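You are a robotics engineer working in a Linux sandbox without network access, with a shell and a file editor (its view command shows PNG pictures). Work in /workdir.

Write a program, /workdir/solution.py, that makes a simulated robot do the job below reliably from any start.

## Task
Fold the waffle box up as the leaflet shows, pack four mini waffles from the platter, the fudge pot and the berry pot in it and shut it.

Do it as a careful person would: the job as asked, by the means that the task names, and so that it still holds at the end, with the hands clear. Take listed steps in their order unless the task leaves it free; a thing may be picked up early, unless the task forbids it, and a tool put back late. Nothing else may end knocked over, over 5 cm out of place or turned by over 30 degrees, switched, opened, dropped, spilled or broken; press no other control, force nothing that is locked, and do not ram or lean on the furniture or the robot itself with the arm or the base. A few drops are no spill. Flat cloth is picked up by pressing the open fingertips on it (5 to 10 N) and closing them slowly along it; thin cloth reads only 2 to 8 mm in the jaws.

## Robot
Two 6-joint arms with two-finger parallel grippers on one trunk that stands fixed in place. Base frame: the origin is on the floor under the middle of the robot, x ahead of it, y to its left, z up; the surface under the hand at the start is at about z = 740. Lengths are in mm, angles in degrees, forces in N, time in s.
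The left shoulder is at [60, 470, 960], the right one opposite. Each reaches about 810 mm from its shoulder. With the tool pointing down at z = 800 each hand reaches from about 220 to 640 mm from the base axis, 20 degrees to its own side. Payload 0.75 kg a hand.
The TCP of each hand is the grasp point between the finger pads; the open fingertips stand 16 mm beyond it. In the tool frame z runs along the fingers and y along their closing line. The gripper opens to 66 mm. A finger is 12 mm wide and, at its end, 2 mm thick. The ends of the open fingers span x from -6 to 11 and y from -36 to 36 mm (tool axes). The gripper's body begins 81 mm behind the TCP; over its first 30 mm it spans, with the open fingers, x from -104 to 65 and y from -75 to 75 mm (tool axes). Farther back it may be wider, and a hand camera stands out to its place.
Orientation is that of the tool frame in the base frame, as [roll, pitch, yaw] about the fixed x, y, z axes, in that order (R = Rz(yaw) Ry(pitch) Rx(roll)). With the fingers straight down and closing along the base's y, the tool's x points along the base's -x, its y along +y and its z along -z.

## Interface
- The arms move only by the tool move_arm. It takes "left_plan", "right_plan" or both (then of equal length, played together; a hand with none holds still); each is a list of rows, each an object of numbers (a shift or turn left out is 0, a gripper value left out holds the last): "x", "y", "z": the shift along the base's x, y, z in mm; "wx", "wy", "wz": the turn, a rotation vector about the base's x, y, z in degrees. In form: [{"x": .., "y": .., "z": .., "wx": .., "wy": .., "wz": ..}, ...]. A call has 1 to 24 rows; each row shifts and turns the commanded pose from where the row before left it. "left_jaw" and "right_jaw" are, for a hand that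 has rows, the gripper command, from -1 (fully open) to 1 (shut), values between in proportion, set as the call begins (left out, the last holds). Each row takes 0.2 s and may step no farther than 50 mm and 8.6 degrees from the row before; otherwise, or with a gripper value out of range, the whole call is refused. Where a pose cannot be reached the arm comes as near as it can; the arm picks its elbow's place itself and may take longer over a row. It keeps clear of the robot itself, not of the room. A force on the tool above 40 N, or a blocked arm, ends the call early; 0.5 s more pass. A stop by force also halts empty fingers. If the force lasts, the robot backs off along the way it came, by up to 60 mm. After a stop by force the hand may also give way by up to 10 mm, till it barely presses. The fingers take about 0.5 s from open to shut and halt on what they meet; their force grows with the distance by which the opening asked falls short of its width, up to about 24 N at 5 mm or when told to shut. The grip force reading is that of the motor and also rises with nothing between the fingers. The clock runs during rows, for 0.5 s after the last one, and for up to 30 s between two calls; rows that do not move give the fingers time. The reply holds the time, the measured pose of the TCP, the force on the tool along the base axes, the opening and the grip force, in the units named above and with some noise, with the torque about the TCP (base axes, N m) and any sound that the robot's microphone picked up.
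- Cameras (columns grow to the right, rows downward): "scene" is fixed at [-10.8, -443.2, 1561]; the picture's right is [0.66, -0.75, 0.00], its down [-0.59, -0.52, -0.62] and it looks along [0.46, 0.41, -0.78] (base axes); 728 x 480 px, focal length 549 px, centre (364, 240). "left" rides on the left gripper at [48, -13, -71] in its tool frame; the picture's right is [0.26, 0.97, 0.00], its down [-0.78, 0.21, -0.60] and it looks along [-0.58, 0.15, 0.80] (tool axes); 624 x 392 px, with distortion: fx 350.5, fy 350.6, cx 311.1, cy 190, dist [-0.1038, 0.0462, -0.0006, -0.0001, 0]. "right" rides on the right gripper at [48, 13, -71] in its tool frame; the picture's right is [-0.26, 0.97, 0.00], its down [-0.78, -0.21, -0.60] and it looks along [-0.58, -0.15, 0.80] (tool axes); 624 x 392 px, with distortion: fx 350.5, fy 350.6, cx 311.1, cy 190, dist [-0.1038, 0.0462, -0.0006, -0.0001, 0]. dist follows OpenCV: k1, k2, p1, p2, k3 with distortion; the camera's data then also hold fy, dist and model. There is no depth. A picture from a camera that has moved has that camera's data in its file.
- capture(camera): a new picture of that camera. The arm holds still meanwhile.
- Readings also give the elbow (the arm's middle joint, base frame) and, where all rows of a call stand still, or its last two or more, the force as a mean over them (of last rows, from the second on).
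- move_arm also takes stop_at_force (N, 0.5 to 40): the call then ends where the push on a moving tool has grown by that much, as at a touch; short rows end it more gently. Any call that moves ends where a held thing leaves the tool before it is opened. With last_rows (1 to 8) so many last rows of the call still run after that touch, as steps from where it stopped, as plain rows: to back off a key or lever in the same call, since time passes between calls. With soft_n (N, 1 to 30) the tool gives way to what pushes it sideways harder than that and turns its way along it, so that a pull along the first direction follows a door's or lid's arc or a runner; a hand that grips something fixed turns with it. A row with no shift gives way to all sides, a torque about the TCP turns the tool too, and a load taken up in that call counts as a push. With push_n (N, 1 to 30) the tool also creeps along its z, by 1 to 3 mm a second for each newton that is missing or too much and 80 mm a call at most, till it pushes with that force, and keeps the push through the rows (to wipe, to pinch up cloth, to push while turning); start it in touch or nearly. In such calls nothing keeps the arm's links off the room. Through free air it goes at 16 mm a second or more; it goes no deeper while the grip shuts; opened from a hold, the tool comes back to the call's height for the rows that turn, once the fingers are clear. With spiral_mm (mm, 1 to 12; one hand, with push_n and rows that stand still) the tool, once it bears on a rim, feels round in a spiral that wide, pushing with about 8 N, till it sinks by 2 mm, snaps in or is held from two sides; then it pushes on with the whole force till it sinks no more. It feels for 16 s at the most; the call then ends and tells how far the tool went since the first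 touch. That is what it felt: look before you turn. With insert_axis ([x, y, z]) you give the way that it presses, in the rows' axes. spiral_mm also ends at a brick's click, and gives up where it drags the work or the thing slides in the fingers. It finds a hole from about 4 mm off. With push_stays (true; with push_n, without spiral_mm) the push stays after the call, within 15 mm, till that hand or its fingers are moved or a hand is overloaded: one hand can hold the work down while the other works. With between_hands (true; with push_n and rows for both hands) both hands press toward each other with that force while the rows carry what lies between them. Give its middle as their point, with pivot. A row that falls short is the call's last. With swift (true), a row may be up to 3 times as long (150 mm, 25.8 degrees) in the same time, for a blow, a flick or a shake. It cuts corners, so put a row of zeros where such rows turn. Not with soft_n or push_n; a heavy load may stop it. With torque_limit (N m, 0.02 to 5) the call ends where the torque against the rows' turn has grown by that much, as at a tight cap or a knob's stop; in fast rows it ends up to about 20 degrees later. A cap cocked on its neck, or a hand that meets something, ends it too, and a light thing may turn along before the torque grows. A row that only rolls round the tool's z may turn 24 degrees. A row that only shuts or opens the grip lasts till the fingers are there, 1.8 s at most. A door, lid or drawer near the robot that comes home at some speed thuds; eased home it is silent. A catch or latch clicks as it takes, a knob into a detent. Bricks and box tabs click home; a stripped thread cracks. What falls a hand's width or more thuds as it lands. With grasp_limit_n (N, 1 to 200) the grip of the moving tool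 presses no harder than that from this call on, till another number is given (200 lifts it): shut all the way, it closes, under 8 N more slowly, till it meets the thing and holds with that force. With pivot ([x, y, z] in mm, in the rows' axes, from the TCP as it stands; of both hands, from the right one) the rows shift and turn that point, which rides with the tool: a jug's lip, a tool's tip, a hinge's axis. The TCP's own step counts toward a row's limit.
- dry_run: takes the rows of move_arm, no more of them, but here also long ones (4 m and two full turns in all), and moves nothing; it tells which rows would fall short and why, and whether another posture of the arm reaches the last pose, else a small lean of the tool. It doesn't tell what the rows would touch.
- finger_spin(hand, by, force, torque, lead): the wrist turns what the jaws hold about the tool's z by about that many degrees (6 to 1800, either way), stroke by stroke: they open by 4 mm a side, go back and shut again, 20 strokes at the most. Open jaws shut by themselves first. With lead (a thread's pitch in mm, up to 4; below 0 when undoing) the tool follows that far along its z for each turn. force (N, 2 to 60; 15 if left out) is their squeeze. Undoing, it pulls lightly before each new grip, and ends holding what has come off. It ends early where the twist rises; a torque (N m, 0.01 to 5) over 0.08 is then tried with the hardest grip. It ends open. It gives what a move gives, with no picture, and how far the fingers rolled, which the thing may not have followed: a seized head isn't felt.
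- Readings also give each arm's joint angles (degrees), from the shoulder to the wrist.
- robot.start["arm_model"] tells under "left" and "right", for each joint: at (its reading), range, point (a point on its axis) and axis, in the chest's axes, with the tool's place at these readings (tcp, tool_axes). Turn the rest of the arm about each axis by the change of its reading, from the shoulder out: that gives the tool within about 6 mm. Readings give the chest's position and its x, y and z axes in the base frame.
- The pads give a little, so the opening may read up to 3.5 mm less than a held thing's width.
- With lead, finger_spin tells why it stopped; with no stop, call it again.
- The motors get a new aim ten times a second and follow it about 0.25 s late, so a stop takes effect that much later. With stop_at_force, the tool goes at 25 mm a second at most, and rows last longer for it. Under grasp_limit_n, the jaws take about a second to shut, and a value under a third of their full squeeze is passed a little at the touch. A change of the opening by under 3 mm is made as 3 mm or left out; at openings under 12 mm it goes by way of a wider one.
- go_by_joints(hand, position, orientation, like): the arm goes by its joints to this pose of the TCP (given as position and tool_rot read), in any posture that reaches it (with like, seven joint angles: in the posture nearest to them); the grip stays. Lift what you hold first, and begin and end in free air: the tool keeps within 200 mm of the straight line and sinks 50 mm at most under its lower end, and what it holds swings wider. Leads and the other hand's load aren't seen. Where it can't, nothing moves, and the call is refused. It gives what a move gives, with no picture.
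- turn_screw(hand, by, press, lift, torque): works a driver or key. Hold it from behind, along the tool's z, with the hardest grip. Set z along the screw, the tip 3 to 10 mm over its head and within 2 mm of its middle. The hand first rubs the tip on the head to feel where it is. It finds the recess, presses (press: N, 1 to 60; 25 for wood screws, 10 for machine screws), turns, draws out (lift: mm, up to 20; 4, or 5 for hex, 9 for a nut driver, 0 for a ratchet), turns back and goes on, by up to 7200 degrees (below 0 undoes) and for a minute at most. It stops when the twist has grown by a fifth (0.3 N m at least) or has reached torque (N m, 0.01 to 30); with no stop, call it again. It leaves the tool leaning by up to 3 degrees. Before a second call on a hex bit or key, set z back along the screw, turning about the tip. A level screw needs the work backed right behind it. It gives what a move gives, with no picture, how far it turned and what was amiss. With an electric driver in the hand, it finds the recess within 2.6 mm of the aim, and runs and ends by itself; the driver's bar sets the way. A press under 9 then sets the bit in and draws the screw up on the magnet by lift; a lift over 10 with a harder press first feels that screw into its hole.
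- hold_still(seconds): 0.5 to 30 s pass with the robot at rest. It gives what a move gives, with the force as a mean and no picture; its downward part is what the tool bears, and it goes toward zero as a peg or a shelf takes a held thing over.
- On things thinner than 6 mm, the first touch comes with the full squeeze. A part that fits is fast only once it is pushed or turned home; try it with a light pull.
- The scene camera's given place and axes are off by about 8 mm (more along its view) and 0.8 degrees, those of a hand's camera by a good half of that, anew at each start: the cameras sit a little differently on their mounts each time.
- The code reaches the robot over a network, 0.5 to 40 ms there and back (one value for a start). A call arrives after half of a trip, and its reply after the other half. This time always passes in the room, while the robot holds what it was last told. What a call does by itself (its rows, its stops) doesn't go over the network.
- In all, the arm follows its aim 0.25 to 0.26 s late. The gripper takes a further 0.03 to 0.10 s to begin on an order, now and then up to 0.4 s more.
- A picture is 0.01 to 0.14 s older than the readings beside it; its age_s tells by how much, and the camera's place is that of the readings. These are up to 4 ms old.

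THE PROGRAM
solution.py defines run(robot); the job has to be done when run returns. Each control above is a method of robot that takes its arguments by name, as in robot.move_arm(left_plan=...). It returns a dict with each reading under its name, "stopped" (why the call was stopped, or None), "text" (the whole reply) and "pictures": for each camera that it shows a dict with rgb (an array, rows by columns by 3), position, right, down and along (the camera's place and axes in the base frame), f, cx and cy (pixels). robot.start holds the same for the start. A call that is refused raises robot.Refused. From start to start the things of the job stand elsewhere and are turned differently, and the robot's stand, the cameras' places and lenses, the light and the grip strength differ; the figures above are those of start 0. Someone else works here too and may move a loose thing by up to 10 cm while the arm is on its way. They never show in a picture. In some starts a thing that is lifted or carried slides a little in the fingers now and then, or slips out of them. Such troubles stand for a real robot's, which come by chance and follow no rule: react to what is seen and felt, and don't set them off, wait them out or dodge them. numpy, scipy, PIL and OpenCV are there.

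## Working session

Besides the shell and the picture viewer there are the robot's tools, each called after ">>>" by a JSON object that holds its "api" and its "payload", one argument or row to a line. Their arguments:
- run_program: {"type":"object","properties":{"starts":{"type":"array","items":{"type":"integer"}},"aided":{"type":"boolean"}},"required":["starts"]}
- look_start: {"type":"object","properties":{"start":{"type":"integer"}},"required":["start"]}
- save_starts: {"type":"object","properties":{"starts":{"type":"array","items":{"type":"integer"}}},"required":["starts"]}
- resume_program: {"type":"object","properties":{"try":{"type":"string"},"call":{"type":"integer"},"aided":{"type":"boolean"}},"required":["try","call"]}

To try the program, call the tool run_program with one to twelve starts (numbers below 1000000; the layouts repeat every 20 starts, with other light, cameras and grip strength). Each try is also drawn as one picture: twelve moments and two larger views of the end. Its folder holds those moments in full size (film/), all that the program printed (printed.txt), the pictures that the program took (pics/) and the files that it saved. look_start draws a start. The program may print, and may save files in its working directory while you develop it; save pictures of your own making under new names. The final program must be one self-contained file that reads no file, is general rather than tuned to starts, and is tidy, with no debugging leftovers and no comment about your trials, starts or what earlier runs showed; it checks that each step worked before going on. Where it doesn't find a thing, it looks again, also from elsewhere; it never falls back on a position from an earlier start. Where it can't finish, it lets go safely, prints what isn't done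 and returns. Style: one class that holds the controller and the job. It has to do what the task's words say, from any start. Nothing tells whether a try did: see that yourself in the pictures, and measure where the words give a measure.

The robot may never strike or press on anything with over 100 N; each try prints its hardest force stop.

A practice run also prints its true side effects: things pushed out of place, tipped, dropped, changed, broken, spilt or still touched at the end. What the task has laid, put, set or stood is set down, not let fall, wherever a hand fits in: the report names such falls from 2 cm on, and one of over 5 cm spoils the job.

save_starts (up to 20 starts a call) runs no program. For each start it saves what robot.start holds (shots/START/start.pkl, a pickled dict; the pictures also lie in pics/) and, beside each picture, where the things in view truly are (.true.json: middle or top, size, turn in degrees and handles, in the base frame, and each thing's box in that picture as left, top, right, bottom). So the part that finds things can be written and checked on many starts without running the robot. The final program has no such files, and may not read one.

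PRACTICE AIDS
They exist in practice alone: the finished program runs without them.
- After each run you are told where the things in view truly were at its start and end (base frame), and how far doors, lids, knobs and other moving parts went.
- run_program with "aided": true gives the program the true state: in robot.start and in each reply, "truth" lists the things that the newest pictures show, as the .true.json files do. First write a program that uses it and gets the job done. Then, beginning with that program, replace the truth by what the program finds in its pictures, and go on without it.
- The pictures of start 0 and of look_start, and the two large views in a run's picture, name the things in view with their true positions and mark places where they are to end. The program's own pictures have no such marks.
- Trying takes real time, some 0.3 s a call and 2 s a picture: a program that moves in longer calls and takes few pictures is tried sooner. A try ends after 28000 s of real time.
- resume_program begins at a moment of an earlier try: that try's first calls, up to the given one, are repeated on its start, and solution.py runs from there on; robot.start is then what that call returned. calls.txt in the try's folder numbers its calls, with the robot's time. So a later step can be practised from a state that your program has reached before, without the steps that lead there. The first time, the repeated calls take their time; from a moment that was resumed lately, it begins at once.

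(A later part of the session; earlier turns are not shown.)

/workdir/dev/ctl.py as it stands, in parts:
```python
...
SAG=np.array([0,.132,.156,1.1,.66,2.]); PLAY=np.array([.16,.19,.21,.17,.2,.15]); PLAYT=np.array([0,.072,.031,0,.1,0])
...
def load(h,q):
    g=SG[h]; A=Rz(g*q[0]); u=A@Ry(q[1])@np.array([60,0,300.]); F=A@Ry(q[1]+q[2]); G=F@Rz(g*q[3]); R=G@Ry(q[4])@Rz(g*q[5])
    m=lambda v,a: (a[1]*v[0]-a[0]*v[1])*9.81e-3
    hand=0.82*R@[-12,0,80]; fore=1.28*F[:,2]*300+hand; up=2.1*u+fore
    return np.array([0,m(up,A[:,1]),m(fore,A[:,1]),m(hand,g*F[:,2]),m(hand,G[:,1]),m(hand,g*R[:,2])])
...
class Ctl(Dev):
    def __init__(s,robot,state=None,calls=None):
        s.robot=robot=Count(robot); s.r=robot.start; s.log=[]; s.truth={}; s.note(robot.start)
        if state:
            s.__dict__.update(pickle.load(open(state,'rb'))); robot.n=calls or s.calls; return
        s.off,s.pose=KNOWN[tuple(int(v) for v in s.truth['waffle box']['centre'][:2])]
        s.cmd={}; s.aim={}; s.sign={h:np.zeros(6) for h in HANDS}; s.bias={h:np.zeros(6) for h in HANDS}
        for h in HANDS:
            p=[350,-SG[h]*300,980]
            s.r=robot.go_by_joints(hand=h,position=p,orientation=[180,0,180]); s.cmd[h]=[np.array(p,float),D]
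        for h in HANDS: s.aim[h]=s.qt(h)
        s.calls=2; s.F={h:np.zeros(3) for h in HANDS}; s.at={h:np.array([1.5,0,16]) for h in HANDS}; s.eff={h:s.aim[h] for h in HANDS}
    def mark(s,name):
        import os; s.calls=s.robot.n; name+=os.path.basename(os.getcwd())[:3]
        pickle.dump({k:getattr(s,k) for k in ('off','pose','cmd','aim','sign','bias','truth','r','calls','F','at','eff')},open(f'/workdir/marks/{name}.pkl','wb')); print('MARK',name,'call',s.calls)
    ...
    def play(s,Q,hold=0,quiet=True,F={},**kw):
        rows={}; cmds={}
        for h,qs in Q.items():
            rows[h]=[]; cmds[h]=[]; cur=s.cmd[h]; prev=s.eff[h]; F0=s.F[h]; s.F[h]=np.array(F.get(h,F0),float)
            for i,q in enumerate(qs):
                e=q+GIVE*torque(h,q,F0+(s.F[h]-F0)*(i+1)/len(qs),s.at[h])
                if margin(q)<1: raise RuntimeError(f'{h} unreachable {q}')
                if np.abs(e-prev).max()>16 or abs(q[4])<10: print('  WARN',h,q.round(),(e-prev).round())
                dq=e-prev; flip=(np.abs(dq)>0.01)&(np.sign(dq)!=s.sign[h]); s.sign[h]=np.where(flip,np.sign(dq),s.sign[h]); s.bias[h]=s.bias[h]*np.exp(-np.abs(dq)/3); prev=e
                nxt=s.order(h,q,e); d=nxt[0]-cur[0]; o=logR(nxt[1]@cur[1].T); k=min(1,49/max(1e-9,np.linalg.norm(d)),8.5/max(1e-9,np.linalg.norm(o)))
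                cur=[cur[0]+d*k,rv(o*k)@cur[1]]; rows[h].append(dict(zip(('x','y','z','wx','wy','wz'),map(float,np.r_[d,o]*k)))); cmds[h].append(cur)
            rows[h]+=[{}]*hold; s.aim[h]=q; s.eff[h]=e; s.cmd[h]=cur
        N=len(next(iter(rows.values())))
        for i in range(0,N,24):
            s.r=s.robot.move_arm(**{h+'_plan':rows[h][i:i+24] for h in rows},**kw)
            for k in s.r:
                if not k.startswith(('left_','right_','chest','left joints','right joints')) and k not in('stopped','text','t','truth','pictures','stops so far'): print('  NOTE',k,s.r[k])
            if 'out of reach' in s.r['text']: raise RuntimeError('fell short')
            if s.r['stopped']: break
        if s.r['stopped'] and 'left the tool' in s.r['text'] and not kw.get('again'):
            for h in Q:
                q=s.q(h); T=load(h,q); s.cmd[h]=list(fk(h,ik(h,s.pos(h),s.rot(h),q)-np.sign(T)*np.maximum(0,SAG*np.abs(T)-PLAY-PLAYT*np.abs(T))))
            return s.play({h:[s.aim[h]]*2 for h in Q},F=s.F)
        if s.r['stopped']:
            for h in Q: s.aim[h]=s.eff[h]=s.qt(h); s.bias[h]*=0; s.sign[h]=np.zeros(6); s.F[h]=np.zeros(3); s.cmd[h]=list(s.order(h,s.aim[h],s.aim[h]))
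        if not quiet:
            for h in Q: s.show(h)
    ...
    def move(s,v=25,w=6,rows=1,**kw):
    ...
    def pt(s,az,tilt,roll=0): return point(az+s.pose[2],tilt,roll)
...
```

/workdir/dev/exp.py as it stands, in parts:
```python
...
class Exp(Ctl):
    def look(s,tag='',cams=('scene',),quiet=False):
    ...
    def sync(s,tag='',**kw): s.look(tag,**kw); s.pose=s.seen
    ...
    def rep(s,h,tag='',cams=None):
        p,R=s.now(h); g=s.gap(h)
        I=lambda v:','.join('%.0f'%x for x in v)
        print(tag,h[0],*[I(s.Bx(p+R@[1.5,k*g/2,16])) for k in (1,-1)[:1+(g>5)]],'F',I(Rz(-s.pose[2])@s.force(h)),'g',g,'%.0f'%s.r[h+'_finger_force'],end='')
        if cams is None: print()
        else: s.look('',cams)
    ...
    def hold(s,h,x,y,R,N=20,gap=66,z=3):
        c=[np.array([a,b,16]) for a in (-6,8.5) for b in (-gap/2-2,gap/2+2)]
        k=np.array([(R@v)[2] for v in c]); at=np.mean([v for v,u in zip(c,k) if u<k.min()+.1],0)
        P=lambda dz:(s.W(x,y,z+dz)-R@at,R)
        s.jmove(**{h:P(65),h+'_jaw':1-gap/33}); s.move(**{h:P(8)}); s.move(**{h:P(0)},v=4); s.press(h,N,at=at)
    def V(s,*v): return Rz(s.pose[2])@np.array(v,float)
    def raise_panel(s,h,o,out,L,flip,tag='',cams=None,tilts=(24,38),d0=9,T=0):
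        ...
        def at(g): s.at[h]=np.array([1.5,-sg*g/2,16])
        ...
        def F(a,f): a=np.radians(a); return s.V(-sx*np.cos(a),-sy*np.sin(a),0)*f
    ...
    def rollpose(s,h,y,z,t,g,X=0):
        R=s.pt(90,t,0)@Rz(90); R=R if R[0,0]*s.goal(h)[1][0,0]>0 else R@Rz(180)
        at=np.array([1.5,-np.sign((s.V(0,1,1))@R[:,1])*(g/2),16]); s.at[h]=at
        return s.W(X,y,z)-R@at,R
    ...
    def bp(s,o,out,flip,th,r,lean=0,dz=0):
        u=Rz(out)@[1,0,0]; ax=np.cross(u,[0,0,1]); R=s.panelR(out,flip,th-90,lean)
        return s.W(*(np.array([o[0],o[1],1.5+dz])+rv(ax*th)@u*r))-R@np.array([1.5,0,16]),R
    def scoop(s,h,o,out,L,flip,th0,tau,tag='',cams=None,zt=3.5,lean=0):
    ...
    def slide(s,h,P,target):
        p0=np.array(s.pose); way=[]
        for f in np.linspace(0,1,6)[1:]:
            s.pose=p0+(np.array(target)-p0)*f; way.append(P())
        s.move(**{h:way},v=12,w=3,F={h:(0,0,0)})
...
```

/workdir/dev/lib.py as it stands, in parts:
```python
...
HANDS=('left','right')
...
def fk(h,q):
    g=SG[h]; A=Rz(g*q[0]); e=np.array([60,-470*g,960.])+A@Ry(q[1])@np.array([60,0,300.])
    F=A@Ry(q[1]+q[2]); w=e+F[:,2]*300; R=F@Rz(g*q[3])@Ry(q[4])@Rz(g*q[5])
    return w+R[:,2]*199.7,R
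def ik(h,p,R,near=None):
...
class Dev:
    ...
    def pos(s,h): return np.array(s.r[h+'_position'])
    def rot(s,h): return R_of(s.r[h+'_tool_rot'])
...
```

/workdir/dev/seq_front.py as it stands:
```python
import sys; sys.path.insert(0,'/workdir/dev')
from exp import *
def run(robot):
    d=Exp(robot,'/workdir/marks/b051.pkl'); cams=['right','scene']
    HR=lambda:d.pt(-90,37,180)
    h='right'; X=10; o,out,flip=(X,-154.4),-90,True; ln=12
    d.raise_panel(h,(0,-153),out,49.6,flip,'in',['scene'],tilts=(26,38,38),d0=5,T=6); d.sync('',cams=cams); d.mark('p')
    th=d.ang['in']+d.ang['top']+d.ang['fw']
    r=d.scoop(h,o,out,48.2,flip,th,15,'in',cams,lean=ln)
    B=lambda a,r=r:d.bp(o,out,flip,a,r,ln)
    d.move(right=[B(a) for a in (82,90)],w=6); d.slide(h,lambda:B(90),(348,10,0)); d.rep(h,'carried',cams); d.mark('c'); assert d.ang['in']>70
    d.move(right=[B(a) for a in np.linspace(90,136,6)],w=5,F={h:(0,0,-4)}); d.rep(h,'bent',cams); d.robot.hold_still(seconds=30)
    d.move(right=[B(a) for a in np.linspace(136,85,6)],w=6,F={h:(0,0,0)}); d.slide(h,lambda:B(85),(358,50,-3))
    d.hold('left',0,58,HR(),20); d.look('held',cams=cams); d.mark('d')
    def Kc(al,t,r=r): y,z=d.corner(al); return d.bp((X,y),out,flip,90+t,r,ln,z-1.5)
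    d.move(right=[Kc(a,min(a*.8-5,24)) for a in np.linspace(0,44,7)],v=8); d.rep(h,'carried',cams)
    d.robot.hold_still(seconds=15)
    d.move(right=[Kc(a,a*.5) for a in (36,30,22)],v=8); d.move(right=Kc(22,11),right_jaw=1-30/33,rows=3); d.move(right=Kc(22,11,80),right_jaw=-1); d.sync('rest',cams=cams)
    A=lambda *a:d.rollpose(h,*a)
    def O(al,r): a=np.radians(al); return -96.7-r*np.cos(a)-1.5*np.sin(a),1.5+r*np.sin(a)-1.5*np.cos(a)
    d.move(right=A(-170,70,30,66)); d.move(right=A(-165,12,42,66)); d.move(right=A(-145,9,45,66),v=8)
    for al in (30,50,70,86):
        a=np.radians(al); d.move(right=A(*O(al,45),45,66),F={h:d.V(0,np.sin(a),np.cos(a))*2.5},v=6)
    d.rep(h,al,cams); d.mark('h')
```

View /tmp/m.png

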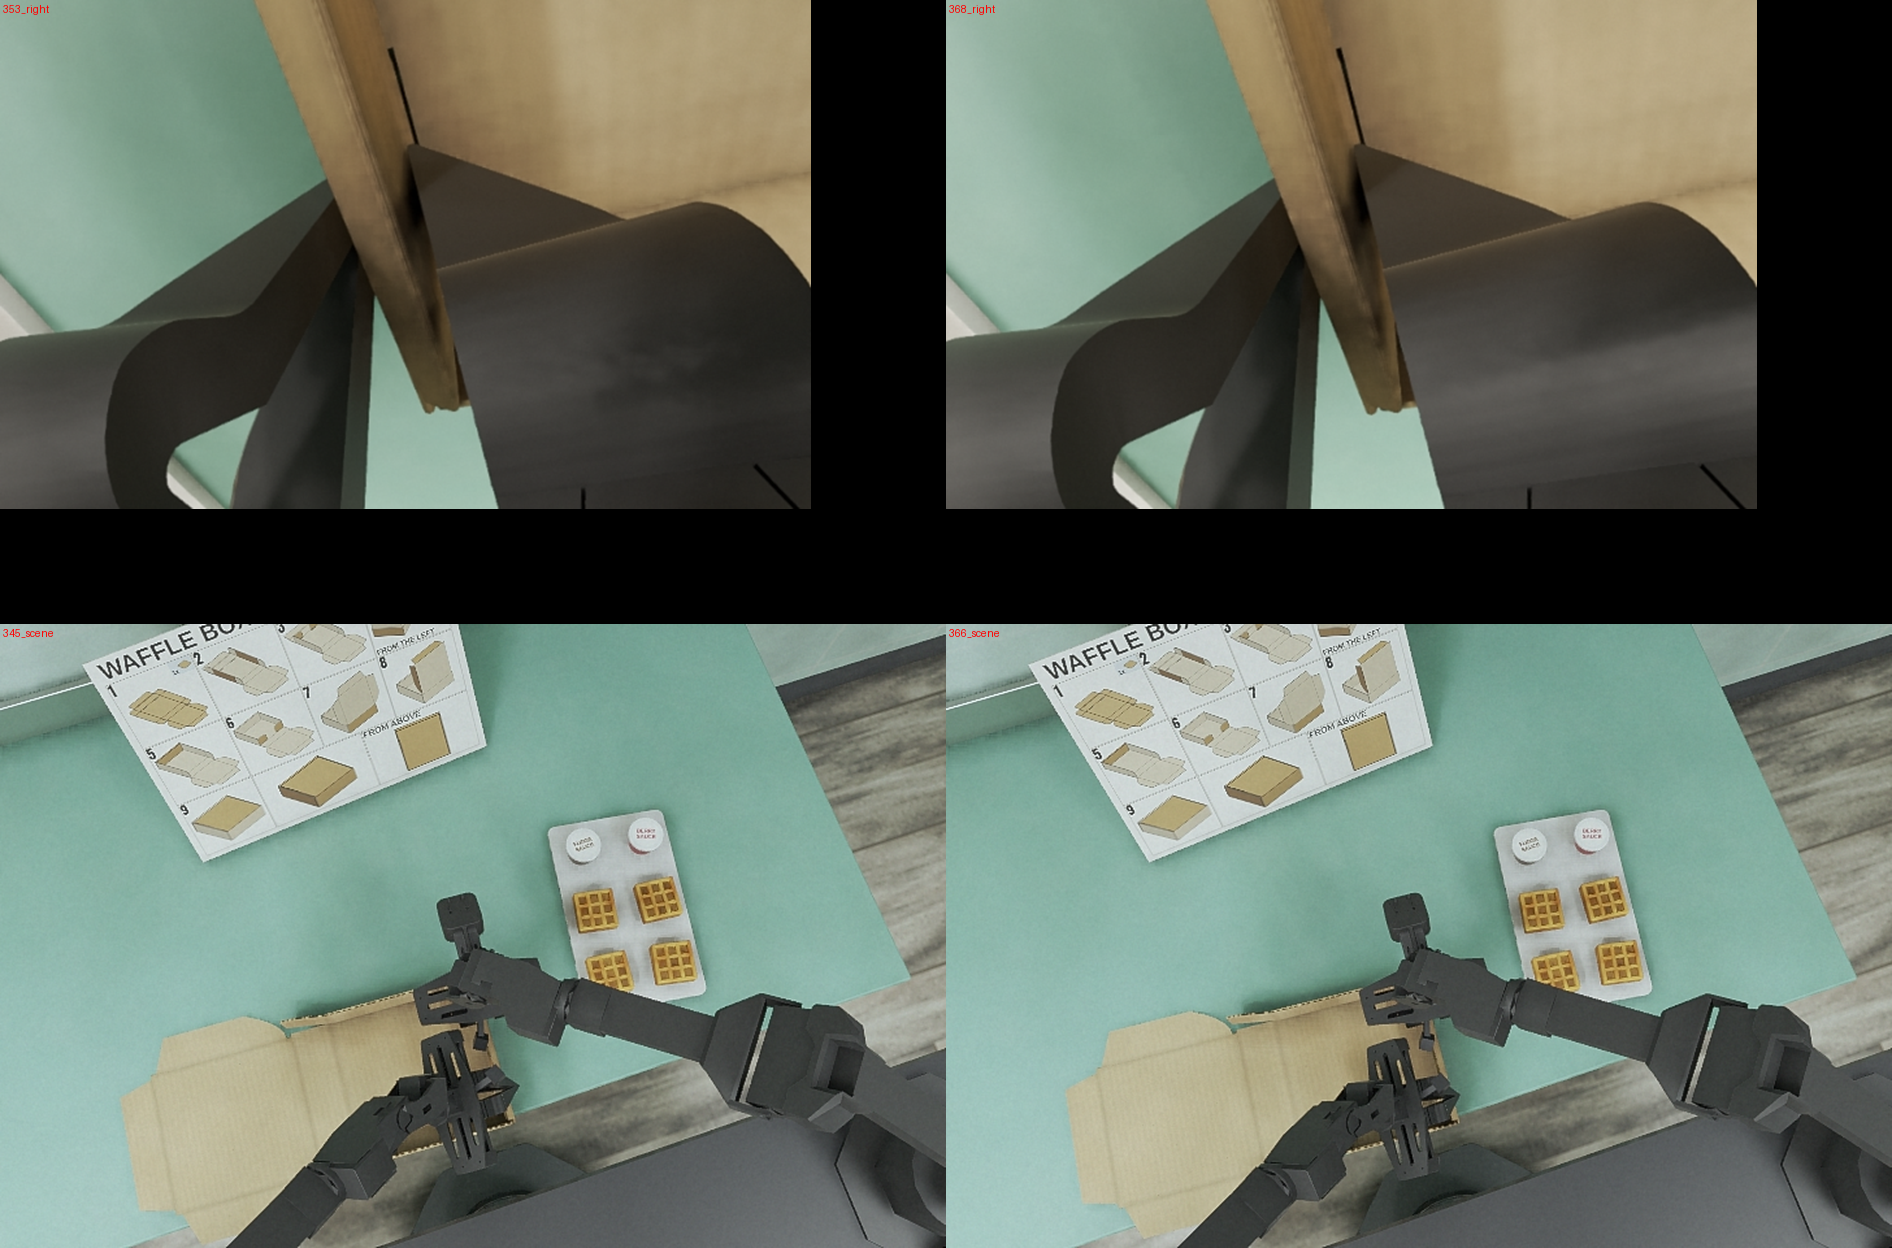

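```bash
cd /workdir; cat > solution.py <<'E'
import sys; sys.path.insert(0,'/workdir/dev')
from exp import *
def run(robot):
    d=Exp(robot,'/workdir/marks/b051.pkl'); cams=['right','scene']
    HR=lambda:d.pt(-90,37,180)
    h='right'; X=10; o,out,flip=(X,-147.6),-90,True; ln=12
    d.raise_panel(h,(0,-147.6),out,55,flip,'in',['scene'],tilts=(26,38,38),d0=4.5,T=6); d.sync('',cams=cams); d.mark('p')
    th=d.ang['in']*.88+d.ang['top']+d.ang['fw']
    r=d.scoop(h,o,out,55,flip,th,15,'in',cams,lean=ln)
    B=lambda a,r=r:d.bp(o,out,flip,a,r,ln)
    d.move(right=[B(a) for a in (82,90)],w=6); d.slide(h,lambda:B(90),(362,20,0)); d.rep(h,'carried',cams); d.mark('c')
    d.move(right=[B(a) for a in np.linspace(90,136,6)],w=5,F={h:(0,0,-4)}); d.rep(h,'bent',cams); d.robot.hold_still(seconds=30)
    d.move(right=[B(a) for a in np.linspace(136,85,6)],w=6,F={h:(0,0,0)}); d.slide(h,lambda:B(85),(380,60,-3))
    d.hold('left',0,58,HR(),20); d.look('held',cams=cams); d.mark('d')
E
```

```text
(no output)
```

>>> {"api": "resume_program", "payload": {
  "try": "051_start3",
  "call": 194,
  "aided": true
}}

```text
start 3: the program ran to its end; ended at 521 s after 66 calls; force stops 0; side effects: wx box is still touched; wx box inner is still touched; picture: runs/061_start3/film.png
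truly, at the start (base frame, mm): waffle box middle [473.0, 55.0, 741.0], turned -14.0 degrees; mini waffle middle [399.0, -221.0, 758.0], turned -96.0 degrees; waffle box inside top [473.0, 56.0, 743.0], turned -14.0 degrees; mini waffle middle [387.0, -305.0, 758.0], turned -101.0 degrees; mini waffle middle [472.0, -317.0, 758.0], turned -95.0 degrees; mini waffle middle [484.0, -234.0, 758.0], turned -100.0 degrees; fudge pot middle [569.0, -246.0, 764.0], turned -89.0 degrees; berry pot middle [557.0, -329.0, 764.0], turned -109.0 degrees; waffle box left side middle [359.0, 84.0, 741.0], turned to 0.0 degrees (shut 90.0, open 0.0); waffle box left front ear middle [329.0, -35.0, 741.0], turned to -0.0 degrees (shut 90.0, open 0.0); platter middle [477.0, -275.0, 744.0], turned -98.0 degrees; waffle box front wall middle [442.0, -64.0, 741.0], turned to -0.0 degrees (shut 90.0, open 0.0); waffle box wall top middle [435.0, -92.0, 741.0], turned to -0.0 degrees (shut 90.0, open 0.0); waffle box inner wall middle [428.0, -119.0, 741.0], turned to 0.0 degrees (shut 90.0, open 0.0); waffle box left back ear middle [389.0, 202.0, 741.0], turned to 0.0 degrees (shut 90.0, open 0.0); waffle box back wall middle [503.0, 173.0, 741.0], turned to -0.0 degrees (shut 90.0, open 0.0)
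truly, at the end (base frame, mm): waffle box middle [380.0, 63.0, 741.0], turned -3.0 degrees; mini waffle middle [399.0, -221.0, 758.0], turned -96.0 degrees; waffle box inside top [381.0, 65.0, 743.0], turned -3.0 degrees; mini waffle middle [387.0, -305.0, 758.0], turned -101.0 degrees; mini waffle middle [472.0, -317.0, 758.0], turned -95.0 degrees; mini waffle middle [484.0, -234.0, 758.0], turned -100.0 degrees; fudge pot middle [569.0, -246.0, 764.0], turned -89.0 degrees; berry pot middle [557.0, -329.0, 764.0], turned -109.0 degrees; waffle box inner wall middle [373.0, -92.0, 777.0], turned to 57.2 degrees (shut 90.0, open 0.0); waffle box wall top middle [373.0, -87.0, 751.0], turned to 19.2 degrees (shut 90.0, open 0.0); waffle box front wall middle [375.0, -59.0, 745.0], turned to 8.5 degrees (shut 90.0, open 0.0); waffle box back wall middle [386.0, 185.0, 741.0], turned to 0.1 degrees (shut 90.0, open 0.0); waffle box right front ear middle [439.0, -35.0, 769.0], turned to 87.0 degrees (shut 90.0, open 0.0); waffle box left front ear middle [312.0, -29.0, 769.0], turned to 86.7 degrees (shut 90.0, open 0.0); waffle box left side middle [287.0, 67.0, 767.0], turned to 86.1 degrees (shut 90.0, open 0.0); waffle box right side middle [473.0, 58.0, 767.0], turned to 86.8 degrees (shut 90.0, open 0.0)
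truly, parts that move: waffle box left side turns from 90 (shut) to 0 (open) degrees: 0 at the start, 0 to 86.4 on the way, 86.1 at the end; waffle box left front ear turns from 90 (shut) to 0 (open) degrees: -0 at the start, -0 to 87.3 on the way, 86.7 at the end; waffle box front wall turns from 90 (shut) to 0 (open) degrees: -0 at the start, -0.2 to 9.2 on the way, 8.5 at the end; waffle box wall top turns from 90 (shut) to 0 (open) degrees: -0 at the start, -0 to 36.8 on the way, 19.2 at the end; waffle box inner wall turns from 90 (shut) to 0 (open) degrees: 0 at the start, -1.4 to 101.1 on the way, 57.2 at the end; waffle box left back ear turns from 90 (shut) to 0 (open) degrees: 0 at the start, -7.7 to 0 on the way, -7.6 at the end; waffle box back wall turns from 90 (shut) to 0 (open) degrees: -0 at the start, -0 to 1.3 on the way, 0.1 at the end; waffle box right back ear turns from 90 (shut) to 0 (open) degrees: -9.6 at the start, -9.6 to -9.5 on the way, -9.5 at the end
in sq0 r -2,-146,4 -2,-201,2 F -5,-8,25 g 54.8 8
in tilt0 r -2,-145,5 -1,-194,29 F -4,-5,22 g 53.9 5   (356.0,52.5,-8.6|0) in=15 top=17 Nfe=87 Ffe=87 F=87 Fbe=-10
  in back0 (357.2,54.4,-8.6|0) top=4 Ffe=87 Nfe=87 F=87 N=86
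in sq1 r 0,-145,5 0,-201,2 F -2,-5,22 g 56.5 13
in tilt1 r 0,-144,6 1,-187,39 F -2,-7,22 g 53.9 6   (357.4,53.8,-8.1|0) in=26 top=23 Nfe=87 F=87 N=86 Fbe=-10
  in back1 (358.8,58.0,-7.9|0) in=10 top=8 Nfe=87 Ffe=87 F=87 N=86
in sq2 r 0,-146,5 0,-201,2 F -2,-6,22 g 55.1 7
in tilt2 r 1,-144,6 1,-184,37 F -2,-6,23 g 51.0 0   (358.2,54.6,-8.0|0) in=33 top=32 Nfe=87 F=87 N=86 Fbe=-10
  in back2 (359.8,60.6,-7.8|0) in=16 top=16 Ffe=87 Nfe=87 F=87 N=86
   (359.8,60.6,-7.8|0) in=16 top=16 Ffe=87 Nfe=87 F=87 N=86
MARK p061 call 229
in under r 10,-158,18 10,-197,8 F -0,-1,2 g 40.0 0   (359.8,59.6,-7.8|0) in=16 top=15 Ffe=87 Nfe=87 F=87 N=86
in wedge r 11,-161,25 F -0,3,13 g 2.9 26   (356.8,59.2,-6.6|0) in=43 top=23 Ffe=87 Nfe=87 F=87 N=86
in shut r=34 r 11,-154,36 F -2,-3,0 g 2.0 27   (359.4,62.0,-7.5|1) in=37 top=28 fw=7 Ffe=87 Nfe=87 F=87 N=86
carried r 11,-144,38 F 3,5,-2 g 2.0 26   (362.3,26.3,-0.3|1) in=46 top=34 fw=8 Ffe=87 Nfe=87 Fbe=-10 Nbe=-8
MARK c061 call 248
bent r 11,-125,23 F -2,-6,4 g 2.0 26   (364.9,29.0,-1.4|0) in=97 top=37 Ffe=87 Nfe=87 Fbe=-10 Nbe=-8
  held (380.2,62.6,-2.8|0) in=57 top=19 fw=8 Ffe=87 N=86 F=87 Nbe=-8 Nfe=87
MARK d061 call 260
```

```bash
cd /workdir; python3 - <<'E'
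import re
s=open('dev/ctl.py').read()
s=s.replace("""            for h in Q:
                q=s.q(h); T=load(h,q); s.cmd[h]=list(fk(h,ik(h,s.pos(h),s.rot(h),q)-np.sign(T)*np.maximum(0,SAG*np.abs(T)-PLAY-PLAYT*np.abs(T))))
            return s.play({h:[s.aim[h]]*2 for h in Q},F=s.F)""","""            for h in HANDS:
                q=s.q(h); T=load(h,q); s.cmd[h]=list(fk(h,ik(h,s.pos(h),s.rot(h),q)-(s.F[h][2]>-10)*np.sign(T)*np.maximum(0,SAG*np.abs(T)-PLAY-PLAYT*np.abs(T))))
            return s.play({h:[s.aim[h]]*2 for h in HANDS},F=s.F)""")
open('dev/ctl.py','w').write(s)
E
cat > solution.py <<'E'
import sys; sys.path.insert(0,'/workdir/dev')
from exp import *
def run(robot):
    d=Exp(robot,'/workdir/marks/d061.pkl'); cams=['right','scene']; r=34
    h='right'; X=10; o,out,flip=(X,-147.6),-90,True; ln=12
    def Kc(al,t,r=r): a=np.radians(al); return d.bp((X,-96.7-50.9*np.cos(a)),out,flip,90+t,r,ln,50.9*np.sin(a))
    d.move(right=[Kc(a,min(a*.8-5,24)) for a in np.linspace(0,44,7)],v=8); d.rep(h,'c',cams)
    d.robot.hold_still(seconds=15)
    d.move(right=[Kc(a,a*.5) for a in (36,30,22)],v=8); d.move(right=Kc(22,11),right_jaw=1-30/33,rows=3); d.move(right=Kc(22,11,85),right_jaw=-1); d.sync('rest',cams=cams)
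    A=lambda *a:d.rollpose(h,*a,X=0)
    def O(al,r): a=np.radians(al); return -96.7-r*np.cos(a)-1.5*np.sin(a),1.5+r*np.sin(a)-1.5*np.cos(a)
    d.move(right=A(-170,70,30,66)); d.move(right=A(-165,12,42,66)); d.move(right=A(-145,9,45,66),v=8)
    for al in (30,50,70,86):
        a=np.radians(al); d.move(right=A(*O(al,45),45,66),F={h:d.V(0,np.sin(a),np.cos(a))*2.5},v=6)
    d.rep(h,al,cams); d.mark('h')
    for y,z,t,g in ((-101,45,44,51),(-100,46,44,36),(-99,46,40,26),(-99,44,30,22),(-99,40,18,22),(-99,33,6,20),(-99,25,0,18),(-99,22,0,14)):
        d.move(right=A(y,z,t,g),right_jaw=1-g/33,rows=3,w=4); d.rep(h,g,cams)
    d.mark('i')
    d.robot.hold_still(seconds=.5); d.r=d.robot.move_arm(right_plan=[{}]*15,right_jaw=1); print(d.r['text'][:300]); d.rep(h,'shut',cams); d.mark('j')
E
```

```text
(no output)
```

>>> {"api": "resume_program", "payload": {
  "try": "061_start3",
  "call": 260,
  "aided": true
}}

```text
start 3: the program ran to its end; ended at 571 s after 47 calls; force stops 0; side effects: wx box is still touched; wx box front is still touched; wx box inner is still touched; picture: runs/062_start3/film.png
truly, at the start (base frame, mm): waffle box middle [473.0, 55.0, 741.0], turned -14.0 degrees; mini waffle middle [399.0, -221.0, 758.0], turned -96.0 degrees; waffle box inside top [473.0, 56.0, 743.0], turned -14.0 degrees; mini waffle middle [387.0, -305.0, 758.0], turned -101.0 degrees; mini waffle middle [472.0, -317.0, 758.0], turned -95.0 degrees; mini waffle middle [484.0, -234.0, 758.0], turned -100.0 degrees; fudge pot middle [569.0, -246.0, 764.0], turned -89.0 degrees; berry pot middle [557.0, -329.0, 764.0], turned -109.0 degrees; waffle box left side middle [359.0, 84.0, 741.0], turned to 0.0 degrees (shut 90.0, open 0.0); waffle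 box left front ear middle [329.0, -35.0, 741.0], turned to -0.0 degrees (shut 90.0, open 0.0); platter middle [477.0, -275.0, 744.0], turned -98.0 degrees; waffle box front wall middle [442.0, -64.0, 741.0], turned to -0.0 degrees (shut 90.0, open 0.0); waffle box wall top middle [435.0, -92.0, 741.0], turned to -0.0 degrees (shut 90.0, open 0.0); waffle box inner wall middle [428.0, -119.0, 741.0], turned to 0.0 degrees (shut 90.0, open 0.0); waffle box left back ear middle [389.0, 202.0, 741.0], turned to 0.0 degrees (shut 90.0, open 0.0); waffle box back wall middle [503.0, 173.0, 741.0], turned to -0.0 degrees (shut 90.0, open 0.0)
truly, at the end (base frame, mm): waffle box middle [381.0, 65.0, 741.0], turned -3.0 degrees; mini waffle middle [399.0, -221.0, 758.0], turned -96.0 degrees; waffle box inside top [381.0, 67.0, 743.0], turned -3.0 degrees; mini waffle middle [387.0, -305.0, 758.0], turned -101.0 degrees; mini waffle middle [472.0, -317.0, 758.0], turned -95.0 degrees; mini waffle middle [484.0, -234.0, 758.0], turned -100.0 degrees; fudge pot middle [569.0, -246.0, 764.0], turned -89.0 degrees; berry pot middle [557.0, -329.0, 764.0], turned -109.0 degrees; waffle box wall top middle [377.0, -28.0, 795.0], turned to 44.8 degrees (shut 90.0, open 0.0); waffle box inner wall middle [377.0, -21.0, 773.0], turned to 123.9 degrees (shut 90.0, open 0.0); waffle box front wall middle [377.0, -31.0, 767.0], turned to 90.5 degrees (shut 90.0, open 0.0); waffle box back wall middle [387.0, 187.0, 741.0], turned to 0.1 degrees (shut 90.0, open 0.0); waffle box left side middle [289.0, 69.0, 767.0], turned to 87.4 degrees (shut 90.0, open 0.0); waffle box right side middle [474.0, 61.0, 767.0], turned to 87.4 degrees (shut 90.0, open 0.0); waffle box left back ear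 middle [290.0, 191.0, 767.0], turned to -7.6 degrees (shut 90.0, open 0.0); waffle box right back ear middle [484.0, 182.0, 767.0], turned to -9.4 degrees (shut 90.0, open 0.0)
truly, parts that move: waffle box left side turns from 90 (shut) to 0 (open) degrees: 0 at the start, 0 to 87.4 on the way, 87.4 at the end; waffle box left front ear turns from 90 (shut) to 0 (open) degrees: -0 at the start, -0 to 88.5 on the way, 88.5 at the end; waffle box front wall turns from 90 (shut) to 0 (open) degrees: -0 at the start, -0.2 to 90.5 on the way, 90.5 at the end; waffle box wall top turns from 90 (shut) to 0 (open) degrees: -0 at the start, -0 to 44.8 on the way, 44.8 at the end; waffle box inner wall turns from 90 (shut) to 0 (open) degrees: 0 at the start, -1.4 to 124.7 on the way, 123.9 at the end; waffle box left back ear turns from 90 (shut) to 0 (open) degrees: 0 at the start, -7.7 to 0 on the way, -7.6 at the end; waffle box back wall turns from 90 (shut) to 0 (open) degrees: -0 at the start, -0 to 1.3 on the way, 0.1 at the end; waffle box right back ear turns from 90 (shut) to 0 (open) degrees: -9.6 at the start, -9.6 to -9.4 on the way, -9.4 at the end
c r 11,-121,64 F -2,-7,-5 g 2.0 26   (380.0,62.6,-2.9|0) in=52 top=18 fw=44 Ffe=87 Nfe=87 N=86 F=87 Nbe=-8
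  rest (379.6,63.2,-3.0|0) in=55 top=18 fw=23 N=86 Ffe=87 F=87 Nbe=-8
  WARN right [ 40.  31. 108.  66.  29. -13.] [ -1.   3.   2.  15.  -2. -16.]
  WARN right [ 39.  34. 110.  81.  30. -29.] [ -1.   3.   2.  15.   1. -16.]
86 r 0,-56,93 0,-102,47 F -3,-6,3 g 66.1 0   (379.6,63.4,-2.9|0) in=55 top=18 fw=81 Ffe=89 Nfe=88 N=86 F=87 Nbe=-8 Fbe=-9
MARK h062 call 278
51 r 0,-63,83 0,-99,48 F 0,-1,3 g 51.0 0   (379.8,63.4,-2.9|0) in=55 top=18 fw=85 N=86 F=87 Nbe=-8 Fbe=-9
36 r 1,-72,74 1,-98,49 F 0,-1,2 g 36.2 0   (379.6,63.4,-2.9|0) top=18 in=55 fw=87 N=86 F=87 Nbe=-8 Fbe=-9
26 r 1,-77,65 0,-97,48 F -2,-3,3 g 26.4 0   (379.6,63.4,-2.9|0) top=20 in=62 fw=88 N=86 F=87 Nbe=-8 Fbe=-9
22 r 1,-76,61 1,-95,49 F -3,-5,3 g 22.3 0   (379.6,63.4,-2.9|0) top=23 in=70 fw=90 N=86 F=87 Nbe=-8 Fbe=-9
22 r 1,-74,54 2,-96,47 F -2,-3,7 g 22.3 1   (379.6,63.4,-2.9|0) top=28 in=85 fw=90 N=86 F=87 Nbe=-8 Fbe=-9
20 r 3,-75,46 3,-95,43 F -4,-8,10 g 20.6 4   (379.8,63.4,-2.9|0) top=33 in=104 fw=90 N=86 F=86 Nbe=-8 Fbe=-9
  NOTE stopped in row 3 (right hand) the held thing left the tool; the commanded pose is now the measured one
18 r 4,-76,36 4,-95,36 F -2,-4,5 g 19.1 2   (380.3,64.4,-2.8|0) top=32 in=121 N=87 F=87 Nbe=-8 Fbe=-9
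14 r 4,-78,36 4,-94,36 F 3,2,3 g 16.2 8   (380.6,64.6,-2.8|0) top=32 in=125 fw=90 N=87 F=87 Nbe=-8 Fbe=-9
MARK i062 call 303
t: 571.2
left_position: [380.3, 122.0, 756.3]
left_tool_rot: [177.8, -36.5, -89.9]
left_contact_force: [-0.6, 1.0, 17.5]
left_mean force: [-0.69, 0.33, 17.68]
left_moment: [-0.13, 0.18, 0.14]
left_finger_gap: 66.1
left_finger_force: 0.0
left_joint angles: [35.0, 37.1, 0.0, 108.0, 68.1, 33.2, 65.8]
l
shut r 4,-82,36 4,-93,36 F 0,-2,2 g 11.3 19   (381.2,65.2,-2.6|0) top=45 in=124 fw=90 N=87 F=87 Nbe=-8 Fbe=-9
MARK j062 call 307
```

```bash
cd /workdir; cat > solution.py <<'E'
import sys; sys.path.insert(0,'/workdir/dev')
from exp import *
def run(robot):
    d=Exp(robot,'/workdir/marks/b051.pkl'); cams=['right','scene']
    h='right'; out,flip=-90,True
    d.hold('left',0,58,d.pt(-90,37,180),20); d.sync('held',cams=cams)
    d.raise_panel(h,(0,-147.6),out,55,flip,'in',['scene'],tilts=(26,38,38),d0=4.5,T=6); d.sync('',cams=cams); d.mark('p')
    A=lambda *a:d.rollpose(h,*a,X=0)
    def O(al,ph,s):
        a=np.radians(al); b=np.radians(al+ph); return -96.7-50.9*np.cos(a)-s*np.cos(b)-1.5*np.sin(b),1.5+50.9*np.sin(a)+s*np.sin(b)-1.5*np.cos(b)
    d.move(right=A(-170,70,10,66),right_jaw=-1); d.move(right=A(-215,50,35,66)); d.move(right=A(-212,14,45,66)); d.move(right=A(-185,9,45,66),v=8); d.rep(h,'under',cams)
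    for al,ph,t in ((0,42,45),(20,44,45),(45,44,45),(70,44,42),(89,44,35),(90,65,30),(90,85,22),(90,100,15)):
        b=np.radians(al+ph); d.move(right=A(*O(al,ph,32),t,66),F={h:d.V(0,np.sin(b),np.cos(b))*(1.5 if al<80 else 3.5)},v=6); d.rep(h,(al,ph),cams)
    d.mark('q'); d.robot.hold_still(seconds=15)
    d.move(right=[A(*O(al,ph,32),30,66) for al,ph in ((85,85),(75,70),(60,60),(45,55))],F={h:(0,0,0)},v=8); d.rep(h,'rest',cams); d.mark('r')
E
```

```text
(no output)
```

>>> {"api": "resume_program", "payload": {
  "try": "051_start3",
  "call": 194,
  "aided": true
}}

```text
start 3: the program ran to its end; ended at 507 s after 75 calls; force stops 0; side effects: wx box is still touched; picture: runs/063_start3/film.png
truly, at the start (base frame, mm): waffle box middle [473.0, 55.0, 741.0], turned -14.0 degrees; mini waffle middle [399.0, -221.0, 758.0], turned -96.0 degrees; waffle box inside top [473.0, 56.0, 743.0], turned -14.0 degrees; mini waffle middle [387.0, -305.0, 758.0], turned -101.0 degrees; mini waffle middle [472.0, -317.0, 758.0], turned -95.0 degrees; mini waffle middle [484.0, -234.0, 758.0], turned -100.0 degrees; fudge pot middle [569.0, -246.0, 764.0], turned -89.0 degrees; berry pot middle [557.0, -329.0, 764.0], turned -109.0 degrees; waffle box left side middle [359.0, 84.0, 741.0], turned to 0.0 degrees (shut 90.0, open 0.0); waffle box left front ear middle [329.0, -35.0, 741.0], turned to -0.0 degrees (shut 90.0, open 0.0); platter middle [477.0, -275.0, 744.0], turned -98.0 degrees; waffle box front wall middle [442.0, -64.0, 741.0], turned to -0.0 degrees (shut 90.0, open 0.0); waffle box wall top middle [435.0, -92.0, 741.0], turned to -0.0 degrees (shut 90.0, open 0.0); waffle box inner wall middle [428.0, -119.0, 741.0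], turned to 0.0 degrees (shut 90.0, open 0.0); waffle box left back ear middle [389.0, 202.0, 741.0], turned to 0.0 degrees (shut 90.0, open 0.0); waffle box back wall middle [503.0, 173.0, 741.0], turned to -0.0 degrees (shut 90.0, open 0.0)
truly, at the end (base frame, mm): waffle box middle [356.0, 53.0, 741.0], turned -9.0 degrees; mini waffle middle [399.0, -221.0, 758.0], turned -96.0 degrees; waffle box inside top [356.0, 54.0, 743.0], turned -9.0 degrees; mini waffle middle [387.0, -305.0, 758.0], turned -101.0 degrees; mini waffle middle [472.0, -317.0, 758.0], turned -95.0 degrees; mini waffle middle [484.0, -234.0, 758.0], turned -100.0 degrees; fudge pot middle [569.0, -246.0, 764.0], turned -89.0 degrees; berry pot middle [557.0, -329.0, 764.0], turned -109.0 degrees; waffle box inner wall middle [338.0, -64.0, 812.0], turned to 1.5 degrees (shut 90.0, open 0.0); waffle box wall top middle [337.0, -73.0, 785.0], turned to 55.7 degrees (shut 90.0, open 0.0); waffle box back wall middle [374.0, 173.0, 741.0], turned to 0.1 degrees (shut 90.0, open 0.0); waffle box front wall middle [339.0, -59.0, 762.0], turned to 51.9 degrees (shut 90.0, open 0.0); waffle box right front ear middle [405.0, -50.0, 768.0], turned to 87.5 degrees (shut 90.0, open 0.0); waffle box left front ear middle [279.0, -31.0, 769.0], turned to 87.3 degrees (shut 90.0, open 0.0); waffle box left side middle [264.0, 66.0, 767.0], turned to 86.4 degrees (shut 90.0, open 0.0); waffle box left back ear middle [278.0, 187.0, 767.0], turned to -7.6 degrees (shut 90.0, open 0.0)
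truly, parts that move: waffle box left side turns from 90 (shut) to 0 (open) degrees: 0 at the start, 0 to 90.1 on the way, 86.4 at the end; waffle box left front ear turns from 90 (shut) to 0 (open) degrees: -0 at the start, -0 to 89.7 on the way, 87.3 at the end; waffle box front wall turns from 90 (shut) to 0 (open) degrees: -0 at the start, -0.2 to 90.6 on the way, 51.9 at the end; waffle box wall top turns from 90 (shut) to 0 (open) degrees: -0 at the start, -0 to 94.9 on the way, 55.7 at the end; waffle box inner wall turns from 90 (shut) to 0 (open) degrees: 0 at the start, -1.4 to 14.7 on the way, 1.5 at the end; waffle box left back ear turns from 90 (shut) to 0 (open) degrees: 0 at the start, -7.7 to 0 on the way, -7.6 at the end; waffle box back wall turns from 90 (shut) to 0 (open) degrees: -0 at the start, -0 to 0.1 on the way, 0.1 at the end; waffle box right back ear turns from 90 (shut) to 0 (open) degrees: -9.6 at the start, -9.6 to -9.5 on the way, -9.5 at the end
  held (356.0,52.2,-8.9|0) Nfe=87 N=86 Nbe=-8 F=87 Fbe=-10
in sq0 r 1,-146,4 1,-201,2 F -1,-4,21 g 55.7 10
in tilt0 r 1,-145,5 1,-194,29 F -2,-6,22 g 54.5 7   (356.1,52.3,-8.7|0) in=15 top=17 Ffe=87 Nfe=87 N=86 Nbe=-8
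  in back0 (356.1,52.3,-8.7|0) top=4 Ffe=87 Nfe=87 N=86 Nbe=-8
in sq1 r 0,-143,4 0,-201,2 F 0,-3,21 g 57.4 13
in tilt1 r 0,-144,6 0,-186,39 F -1,-5,22 g 53.4 7   (356.2,52.4,-8.6|0) in=14 top=32 Nfe=87 N=86 Nbe=-8 F=87
  in back1 (356.1,52.3,-8.7|0) top=14 Ffe=87 Nfe=87 N=86 Nbe=-8
in sq2 r -1,-143,4 -0,-199,2 F -1,-1,21 g 55.4 10
in tilt2 r -0,-142,6 0,-184,38 F -2,-4,22 g 52.8 3   (356.0,52.4,-8.5|0) in=13 top=44 Nfe=87 N=86 Nbe=-8 F=87
  in back2 (355.9,52.4,-8.5|0) top=22 Ffe=87 Nfe=87 N=86 Nbe=-8
   (355.9,52.4,-8.5|0) top=22 Ffe=87 Nfe=87 N=86 Nbe=-8
MARK p063 call 235
  WARN right [ 43.  19. 120.  49.  24.   9.] [ -3.  -1.   5.  17.  -3. -19.]
  WARN right [ 40.  18. 125.  69.  24. -13.] [ -3.  -1.   5.  20.  -0. -22.]
  WARN right [ 39.  22. 128.  92.  26. -38.] [ -2.   3.   3.  23.   2. -25.]
  WARN right [ 37.  26. 130. 109.  32. -57.] [ -2.   4.   2.  16.   6. -19.]
under r 0,-138,57 -0,-184,10 F -1,-3,2 g 65.8 0   (355.9,52.4,-8.5|0) top=22 Ffe=87 Nfe=87 N=86 Nbe=-8
(0, 42) r -0,-125,69 -0,-172,23 F 0,-1,-4 g 65.8 0   (355.9,52.4,-8.5|0) in=3 top=28 fw=5 Ffe=87 Nfe=87 N=86 Nbe=-8
(20, 44) r 0,-114,92 0,-161,45 F 1,-1,-6 g 66.1 1   (356.1,52.3,-8.7|0) in=4 top=31 fw=21 Ffe=87 Nfe=87 N=86 Nbe=-8
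(45, 44) r 0,-88,115 0,-135,69 F 0,-1,-4 g 66.1 1   (356.1,52.3,-8.7|0) in=6 top=37 fw=44 Ffe=87 Nfe=87 N=86 Nbe=-8
(70, 44) r 0,-55,125 0,-104,81 F -1,-5,2 g 65.8 1   (356.1,52.6,-8.6|0) in=6 top=36 fw=68 Ffe=87 Nfe=87 N=86 Nbe=-8
(89, 44) r 1,-23,116 1,-76,78 F -1,-5,4 g 65.8 0   (356.2,52.6,-8.6|0) in=6 top=36 fw=89 Ffe=90 N=86 Nfe=90 Nbe=-8 F=87 Fbe=-10
(90, 65) r 1,-11,102 1,-67,69 F -2,-6,5 g 65.8 0   (356.2,52.6,-8.6|0) in=10 top=54 fw=91 N=86 Nbe=-8 F=87 Fbe=-10
(90, 85) r 1,-3,84 1,-64,59 F -3,-6,5 g 65.8 0   (356.2,52.6,-8.6|0) in=11 top=75 fw=91 N=88 Nbe=-8 F=88 Fbe=-10
(90, 100) r 1,-1,69 1,-63,52 F -1,-4,6 g 65.2 0   (356.2,52.6,-8.6|0) in=11 top=91 fw=90 N=89 F=89 Nbe=-8 Fbe=-10
MARK q063 call 265
rest r 1,-71,103 1,-128,70 F 2,5,-2 g 65.8 0   (356.0,52.6,-8.5|0) top=56 fw=52 Ffe=88 N=86 Nbe=-8 F=87 Nfe=87
MARK r063 call 269
```

```bash
cd /workdir; cat > solution.py <<'E'
import sys; sys.path.insert(0,'/workdir/dev')
from exp import *
def run(robot):
    d=Exp(robot,'/workdir/marks/r063.pkl'); cams=['right','scene']
    h='right'
    A=lambda *a:d.rollpose(h,*a,X=0)
    def I(y,z,t,g):
        p=A(y-g*np.cos(np.radians(t)),z-g*np.sin(np.radians(t)),t,g); d.at[h][1]*=-1; return p
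    def O(al,ph,s):
        a=np.radians(al); b=np.radians(al+ph); return -96.7-50.9*np.cos(a)-s*np.cos(b)-1.5*np.sin(b),1.5+50.9*np.sin(a)+s*np.sin(b)-1.5*np.cos(b)
    d.move(right=[I(-75,112,25,66),I(-145,112,25,66),I(-140,72,25,66)]); d.rep(h,'behind',cams)
    for al,ph in ((60,55),(88,65),(90,92)):
        b=np.radians(al+ph); d.move(right=I(*O(al,ph,32),25,66),F={h:d.V(0,np.sin(b),np.cos(b))*(1.5 if al<80 else 3.5)},v=6); d.rep(h,(al,ph),cams)
    for y,z,t,g in ((-66,53,22,54),(-66,52,20,44),(-67,48,15,34),(-70,40,6,29),(-74,32,0,24),(-79,28,0,19),(-84,27,0,14)):
        d.move(right=I(y,z,t,g),right_jaw=1-g/33,rows=3,w=4,F={h:(0,0,-3)}); d.rep(h,g,cams)
    d.mark('i')
    d.r=d.robot.move_arm(right_plan=[{}]*15,right_jaw=1); print([(k,v) for k,v in d.r.items() if 'sound' in k or 'click' in str(v)[:2000] and k!='text']); d.rep(h,'shut',cams); d.mark('j')
E
```

```text
(no output)
```

>>> {"api": "resume_program", "payload": {
  "try": "063_start3",
  "call": 269,
  "aided": true
}}

```text
start 3: the program ran to its end; ended at 527 s after 36 calls; force stops 0; side effects: wx box is still touched; wx box front is still touched; wx box inner is still touched; picture: runs/064_start3/film.png
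truly, at the start (base frame, mm): waffle box middle [473.0, 55.0, 741.0], turned -14.0 degrees; mini waffle middle [399.0, -221.0, 758.0], turned -96.0 degrees; waffle box inside top [473.0, 56.0, 743.0], turned -14.0 degrees; mini waffle middle [387.0, -305.0, 758.0], turned -101.0 degrees; mini waffle middle [472.0, -317.0, 758.0], turned -95.0 degrees; mini waffle middle [484.0, -234.0, 758.0], turned -100.0 degrees; fudge pot middle [569.0, -246.0, 764.0], turned -89.0 degrees; berry pot middle [557.0, -329.0, 764.0], turned -109.0 degrees; waffle box left side middle [359.0, 84.0, 741.0], turned to 0.0 degrees (shut 90.0, open 0.0); waffle box left front ear middle [329.0, -35.0, 741.0], turned to -0.0 degrees (shut 90.0, open 0.0); platter middle [477.0, -275.0, 744.0], turned -98.0 degrees; waffle box front wall middle [442.0, -64.0, 741.0], turned to -0.0 degrees (shut 90.0, open 0.0); waffle box wall top middle [435.0, -92.0, 741.0], turned to -0.0 degrees (shut 90.0, open 0.0); waffle box inner wall middle [428.0, -119.0, 741.0], turned to 0.0 degrees (shut 90.0, open 0.0); waffle box left back ear middle [389.0, 202.0, 741.0], turned to 0.0 degrees (shut 90.0, open 0.0); waffle box back wall middle [503.0, 173.0, 741.0], turned to -0.0 degrees (shut 90.0, open 0.0)
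truly, at the end (base frame, mm): waffle box middle [356.0, 53.0, 741.0], turned -9.0 degrees; mini waffle middle [399.0, -221.0, 758.0], turned -96.0 degrees; waffle box inside top [356.0, 54.0, 743.0], turned -9.0 degrees; mini waffle middle [387.0, -305.0, 758.0], turned -101.0 degrees; mini waffle middle [472.0, -317.0, 758.0], turned -95.0 degrees; mini waffle middle [484.0, -234.0, 758.0], turned -100.0 degrees; fudge pot middle [569.0, -246.0, 764.0], turned -89.0 degrees; berry pot middle [557.0, -329.0, 764.0], turned -109.0 degrees; waffle box wall top middle [342.0, -39.0, 792.0], turned to 96.8 degrees (shut 90.0, open 0.0); waffle box front wall middle [342.0, -43.0, 767.0], turned to 90.3 degrees (shut 90.0, open 0.0); waffle box inner wall middle [344.0, -26.0, 768.0], turned to 60.5 degrees (shut 90.0, open 0.0); waffle box back wall middle [374.0, 174.0, 741.0], turned to 0.2 degrees (shut 90.0, open 0.0); waffle box left side middle [266.0, 66.0, 767.0], turned to 90.0 degrees (shut 90.0, open 0.0); waffle box left back ear middle [280.0, 187.0, 767.0], turned to -7.6 degrees (shut 90.0, open 0.0); waffle box right side middle [447.0, 39.0, 767.0], turned to 90.0 degrees (shut 90.0, open 0.0); waffle box right back ear middle [469.0, 158.0, 767.0], turned to -9.4 degrees (shut 90.0, open 0.0)
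truly, parts that move: waffle box left side turns from 90 (shut) to 0 (open) degrees: 0 at the start, 0 to 90.3 on the way, 90 at the end; waffle box left front ear turns from 90 (shut) to 0 (open) degrees: -0 at the start, -0 to 94.5 on the way, 88.7 at the end; waffle box front wall turns from 90 (shut) to 0 (open) degrees: -0 at the start, -0.2 to 90.6 on the way, 90.3 at the end; waffle box wall top turns from 90 (shut) to 0 (open) degrees: -0 at the start, -0 to 98.1 on the way, 96.8 at the end; waffle box inner wall turns from 90 (shut) to 0 (open) degrees: 0 at the start, -1.4 to 60.5 on the way, 60.5 at the end; waffle box left back ear turns from 90 (shut) to 0 (open) degrees: 0 at the start, -7.7 to 0 on the way, -7.6 at the end; waffle box back wall turns from 90 (shut) to 0 (open) degrees: -0 at the start, -0 to 0.2 on the way, 0.2 at the end; waffle box right back ear turns from 90 (shut) to 0 (open) degrees: -9.6 at the start, -9.6 to -9.4 on the way, -9.4 at the end
behind r 1,-142,74 1,-202,46 F 1,0,2 g 65.8 0   (356.0,52.6,-8.5|0) top=56 fw=52 N=86 Nbe=-8 F=87 Ffe=88
(60, 55) r -1,-111,78 -1,-171,50 F -2,-4,1 g 65.8 0   (355.9,52.7,-8.4|0) top=56 fw=57 Ffe=88 Nfe=87 N=86 Nbe=-8
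(88, 65) r -1,-72,68 -0,-131,40 F -1,-4,1 g 65.5 0   (356.0,52.6,-8.5|0) top=73 in=3 fw=82 Ffe=89 Nfe=89 N=86 Nbe=-8 F=87 Fbe=-10
(90, 92) r -1,-66,53 -0,-125,25 F -2,-3,6 g 66.1 1   (356.0,52.6,-8.5|0) top=92 fw=86 in=8 N=89 Nbe=-8 F=89 Fbe=-10
54 r -0,-67,53 -0,-117,33 F -3,-3,4 g 54.2 0   (356.0,52.6,-8.5|0) top=94 fw=84 in=8 N=90 Nbe=-8 F=90 Fbe=-10
44 r 0,-68,52 1,-109,37 F -2,-6,4 g 44.1 0   (356.0,52.6,-8.5|0) top=94 in=10 fw=83 N=90 Nbe=-8 F=90 Fbe=-10
34 r 1,-68,52 1,-101,43 F -3,-6,8 g 33.9 0   (356.2,52.6,-8.6|0) top=93 in=12 fw=83 N=90 Nbe=-8 F=90 Fbe=-10
29 r 1,-68,46 1,-99,43 F -3,-6,9 g 30.7 4   (356.2,52.6,-8.6|0) top=89 in=29 fw=85 N=90 Nbe=-8 F=90 Fbe=-10
24 r 1,-74,41 1,-96,41 F -3,-7,13 g 22.3 4   (356.2,52.6,-8.6|0) top=98 in=37 fw=90 N=90 Nbe=-8 F=90 Fbe=-10
19 r 1,-74,41 2,-95,40 F -0,2,11 g 21.2 10   (356.2,52.6,-8.6|0) top=98 in=39 fw=90 N=90 Nbe=-8 F=90 Fbe=-10
14 r 1,-79,40 1,-95,40 F 1,3,9 g 16.2 10   (356.2,52.6,-8.6|0) top=98 in=52 fw=90 N=90 Nbe=-8 F=90 Fbe=-10
MARK i064 call 302
[]
shut r 1,-81,40 1,-95,40 F -1,0,10 g 13.9 26   (356.2,52.6,-8.6|0) top=97 fw=90 in=60 N=90 Nbe=-8 F=90 Fbe=-9
MARK j064 call 305
```

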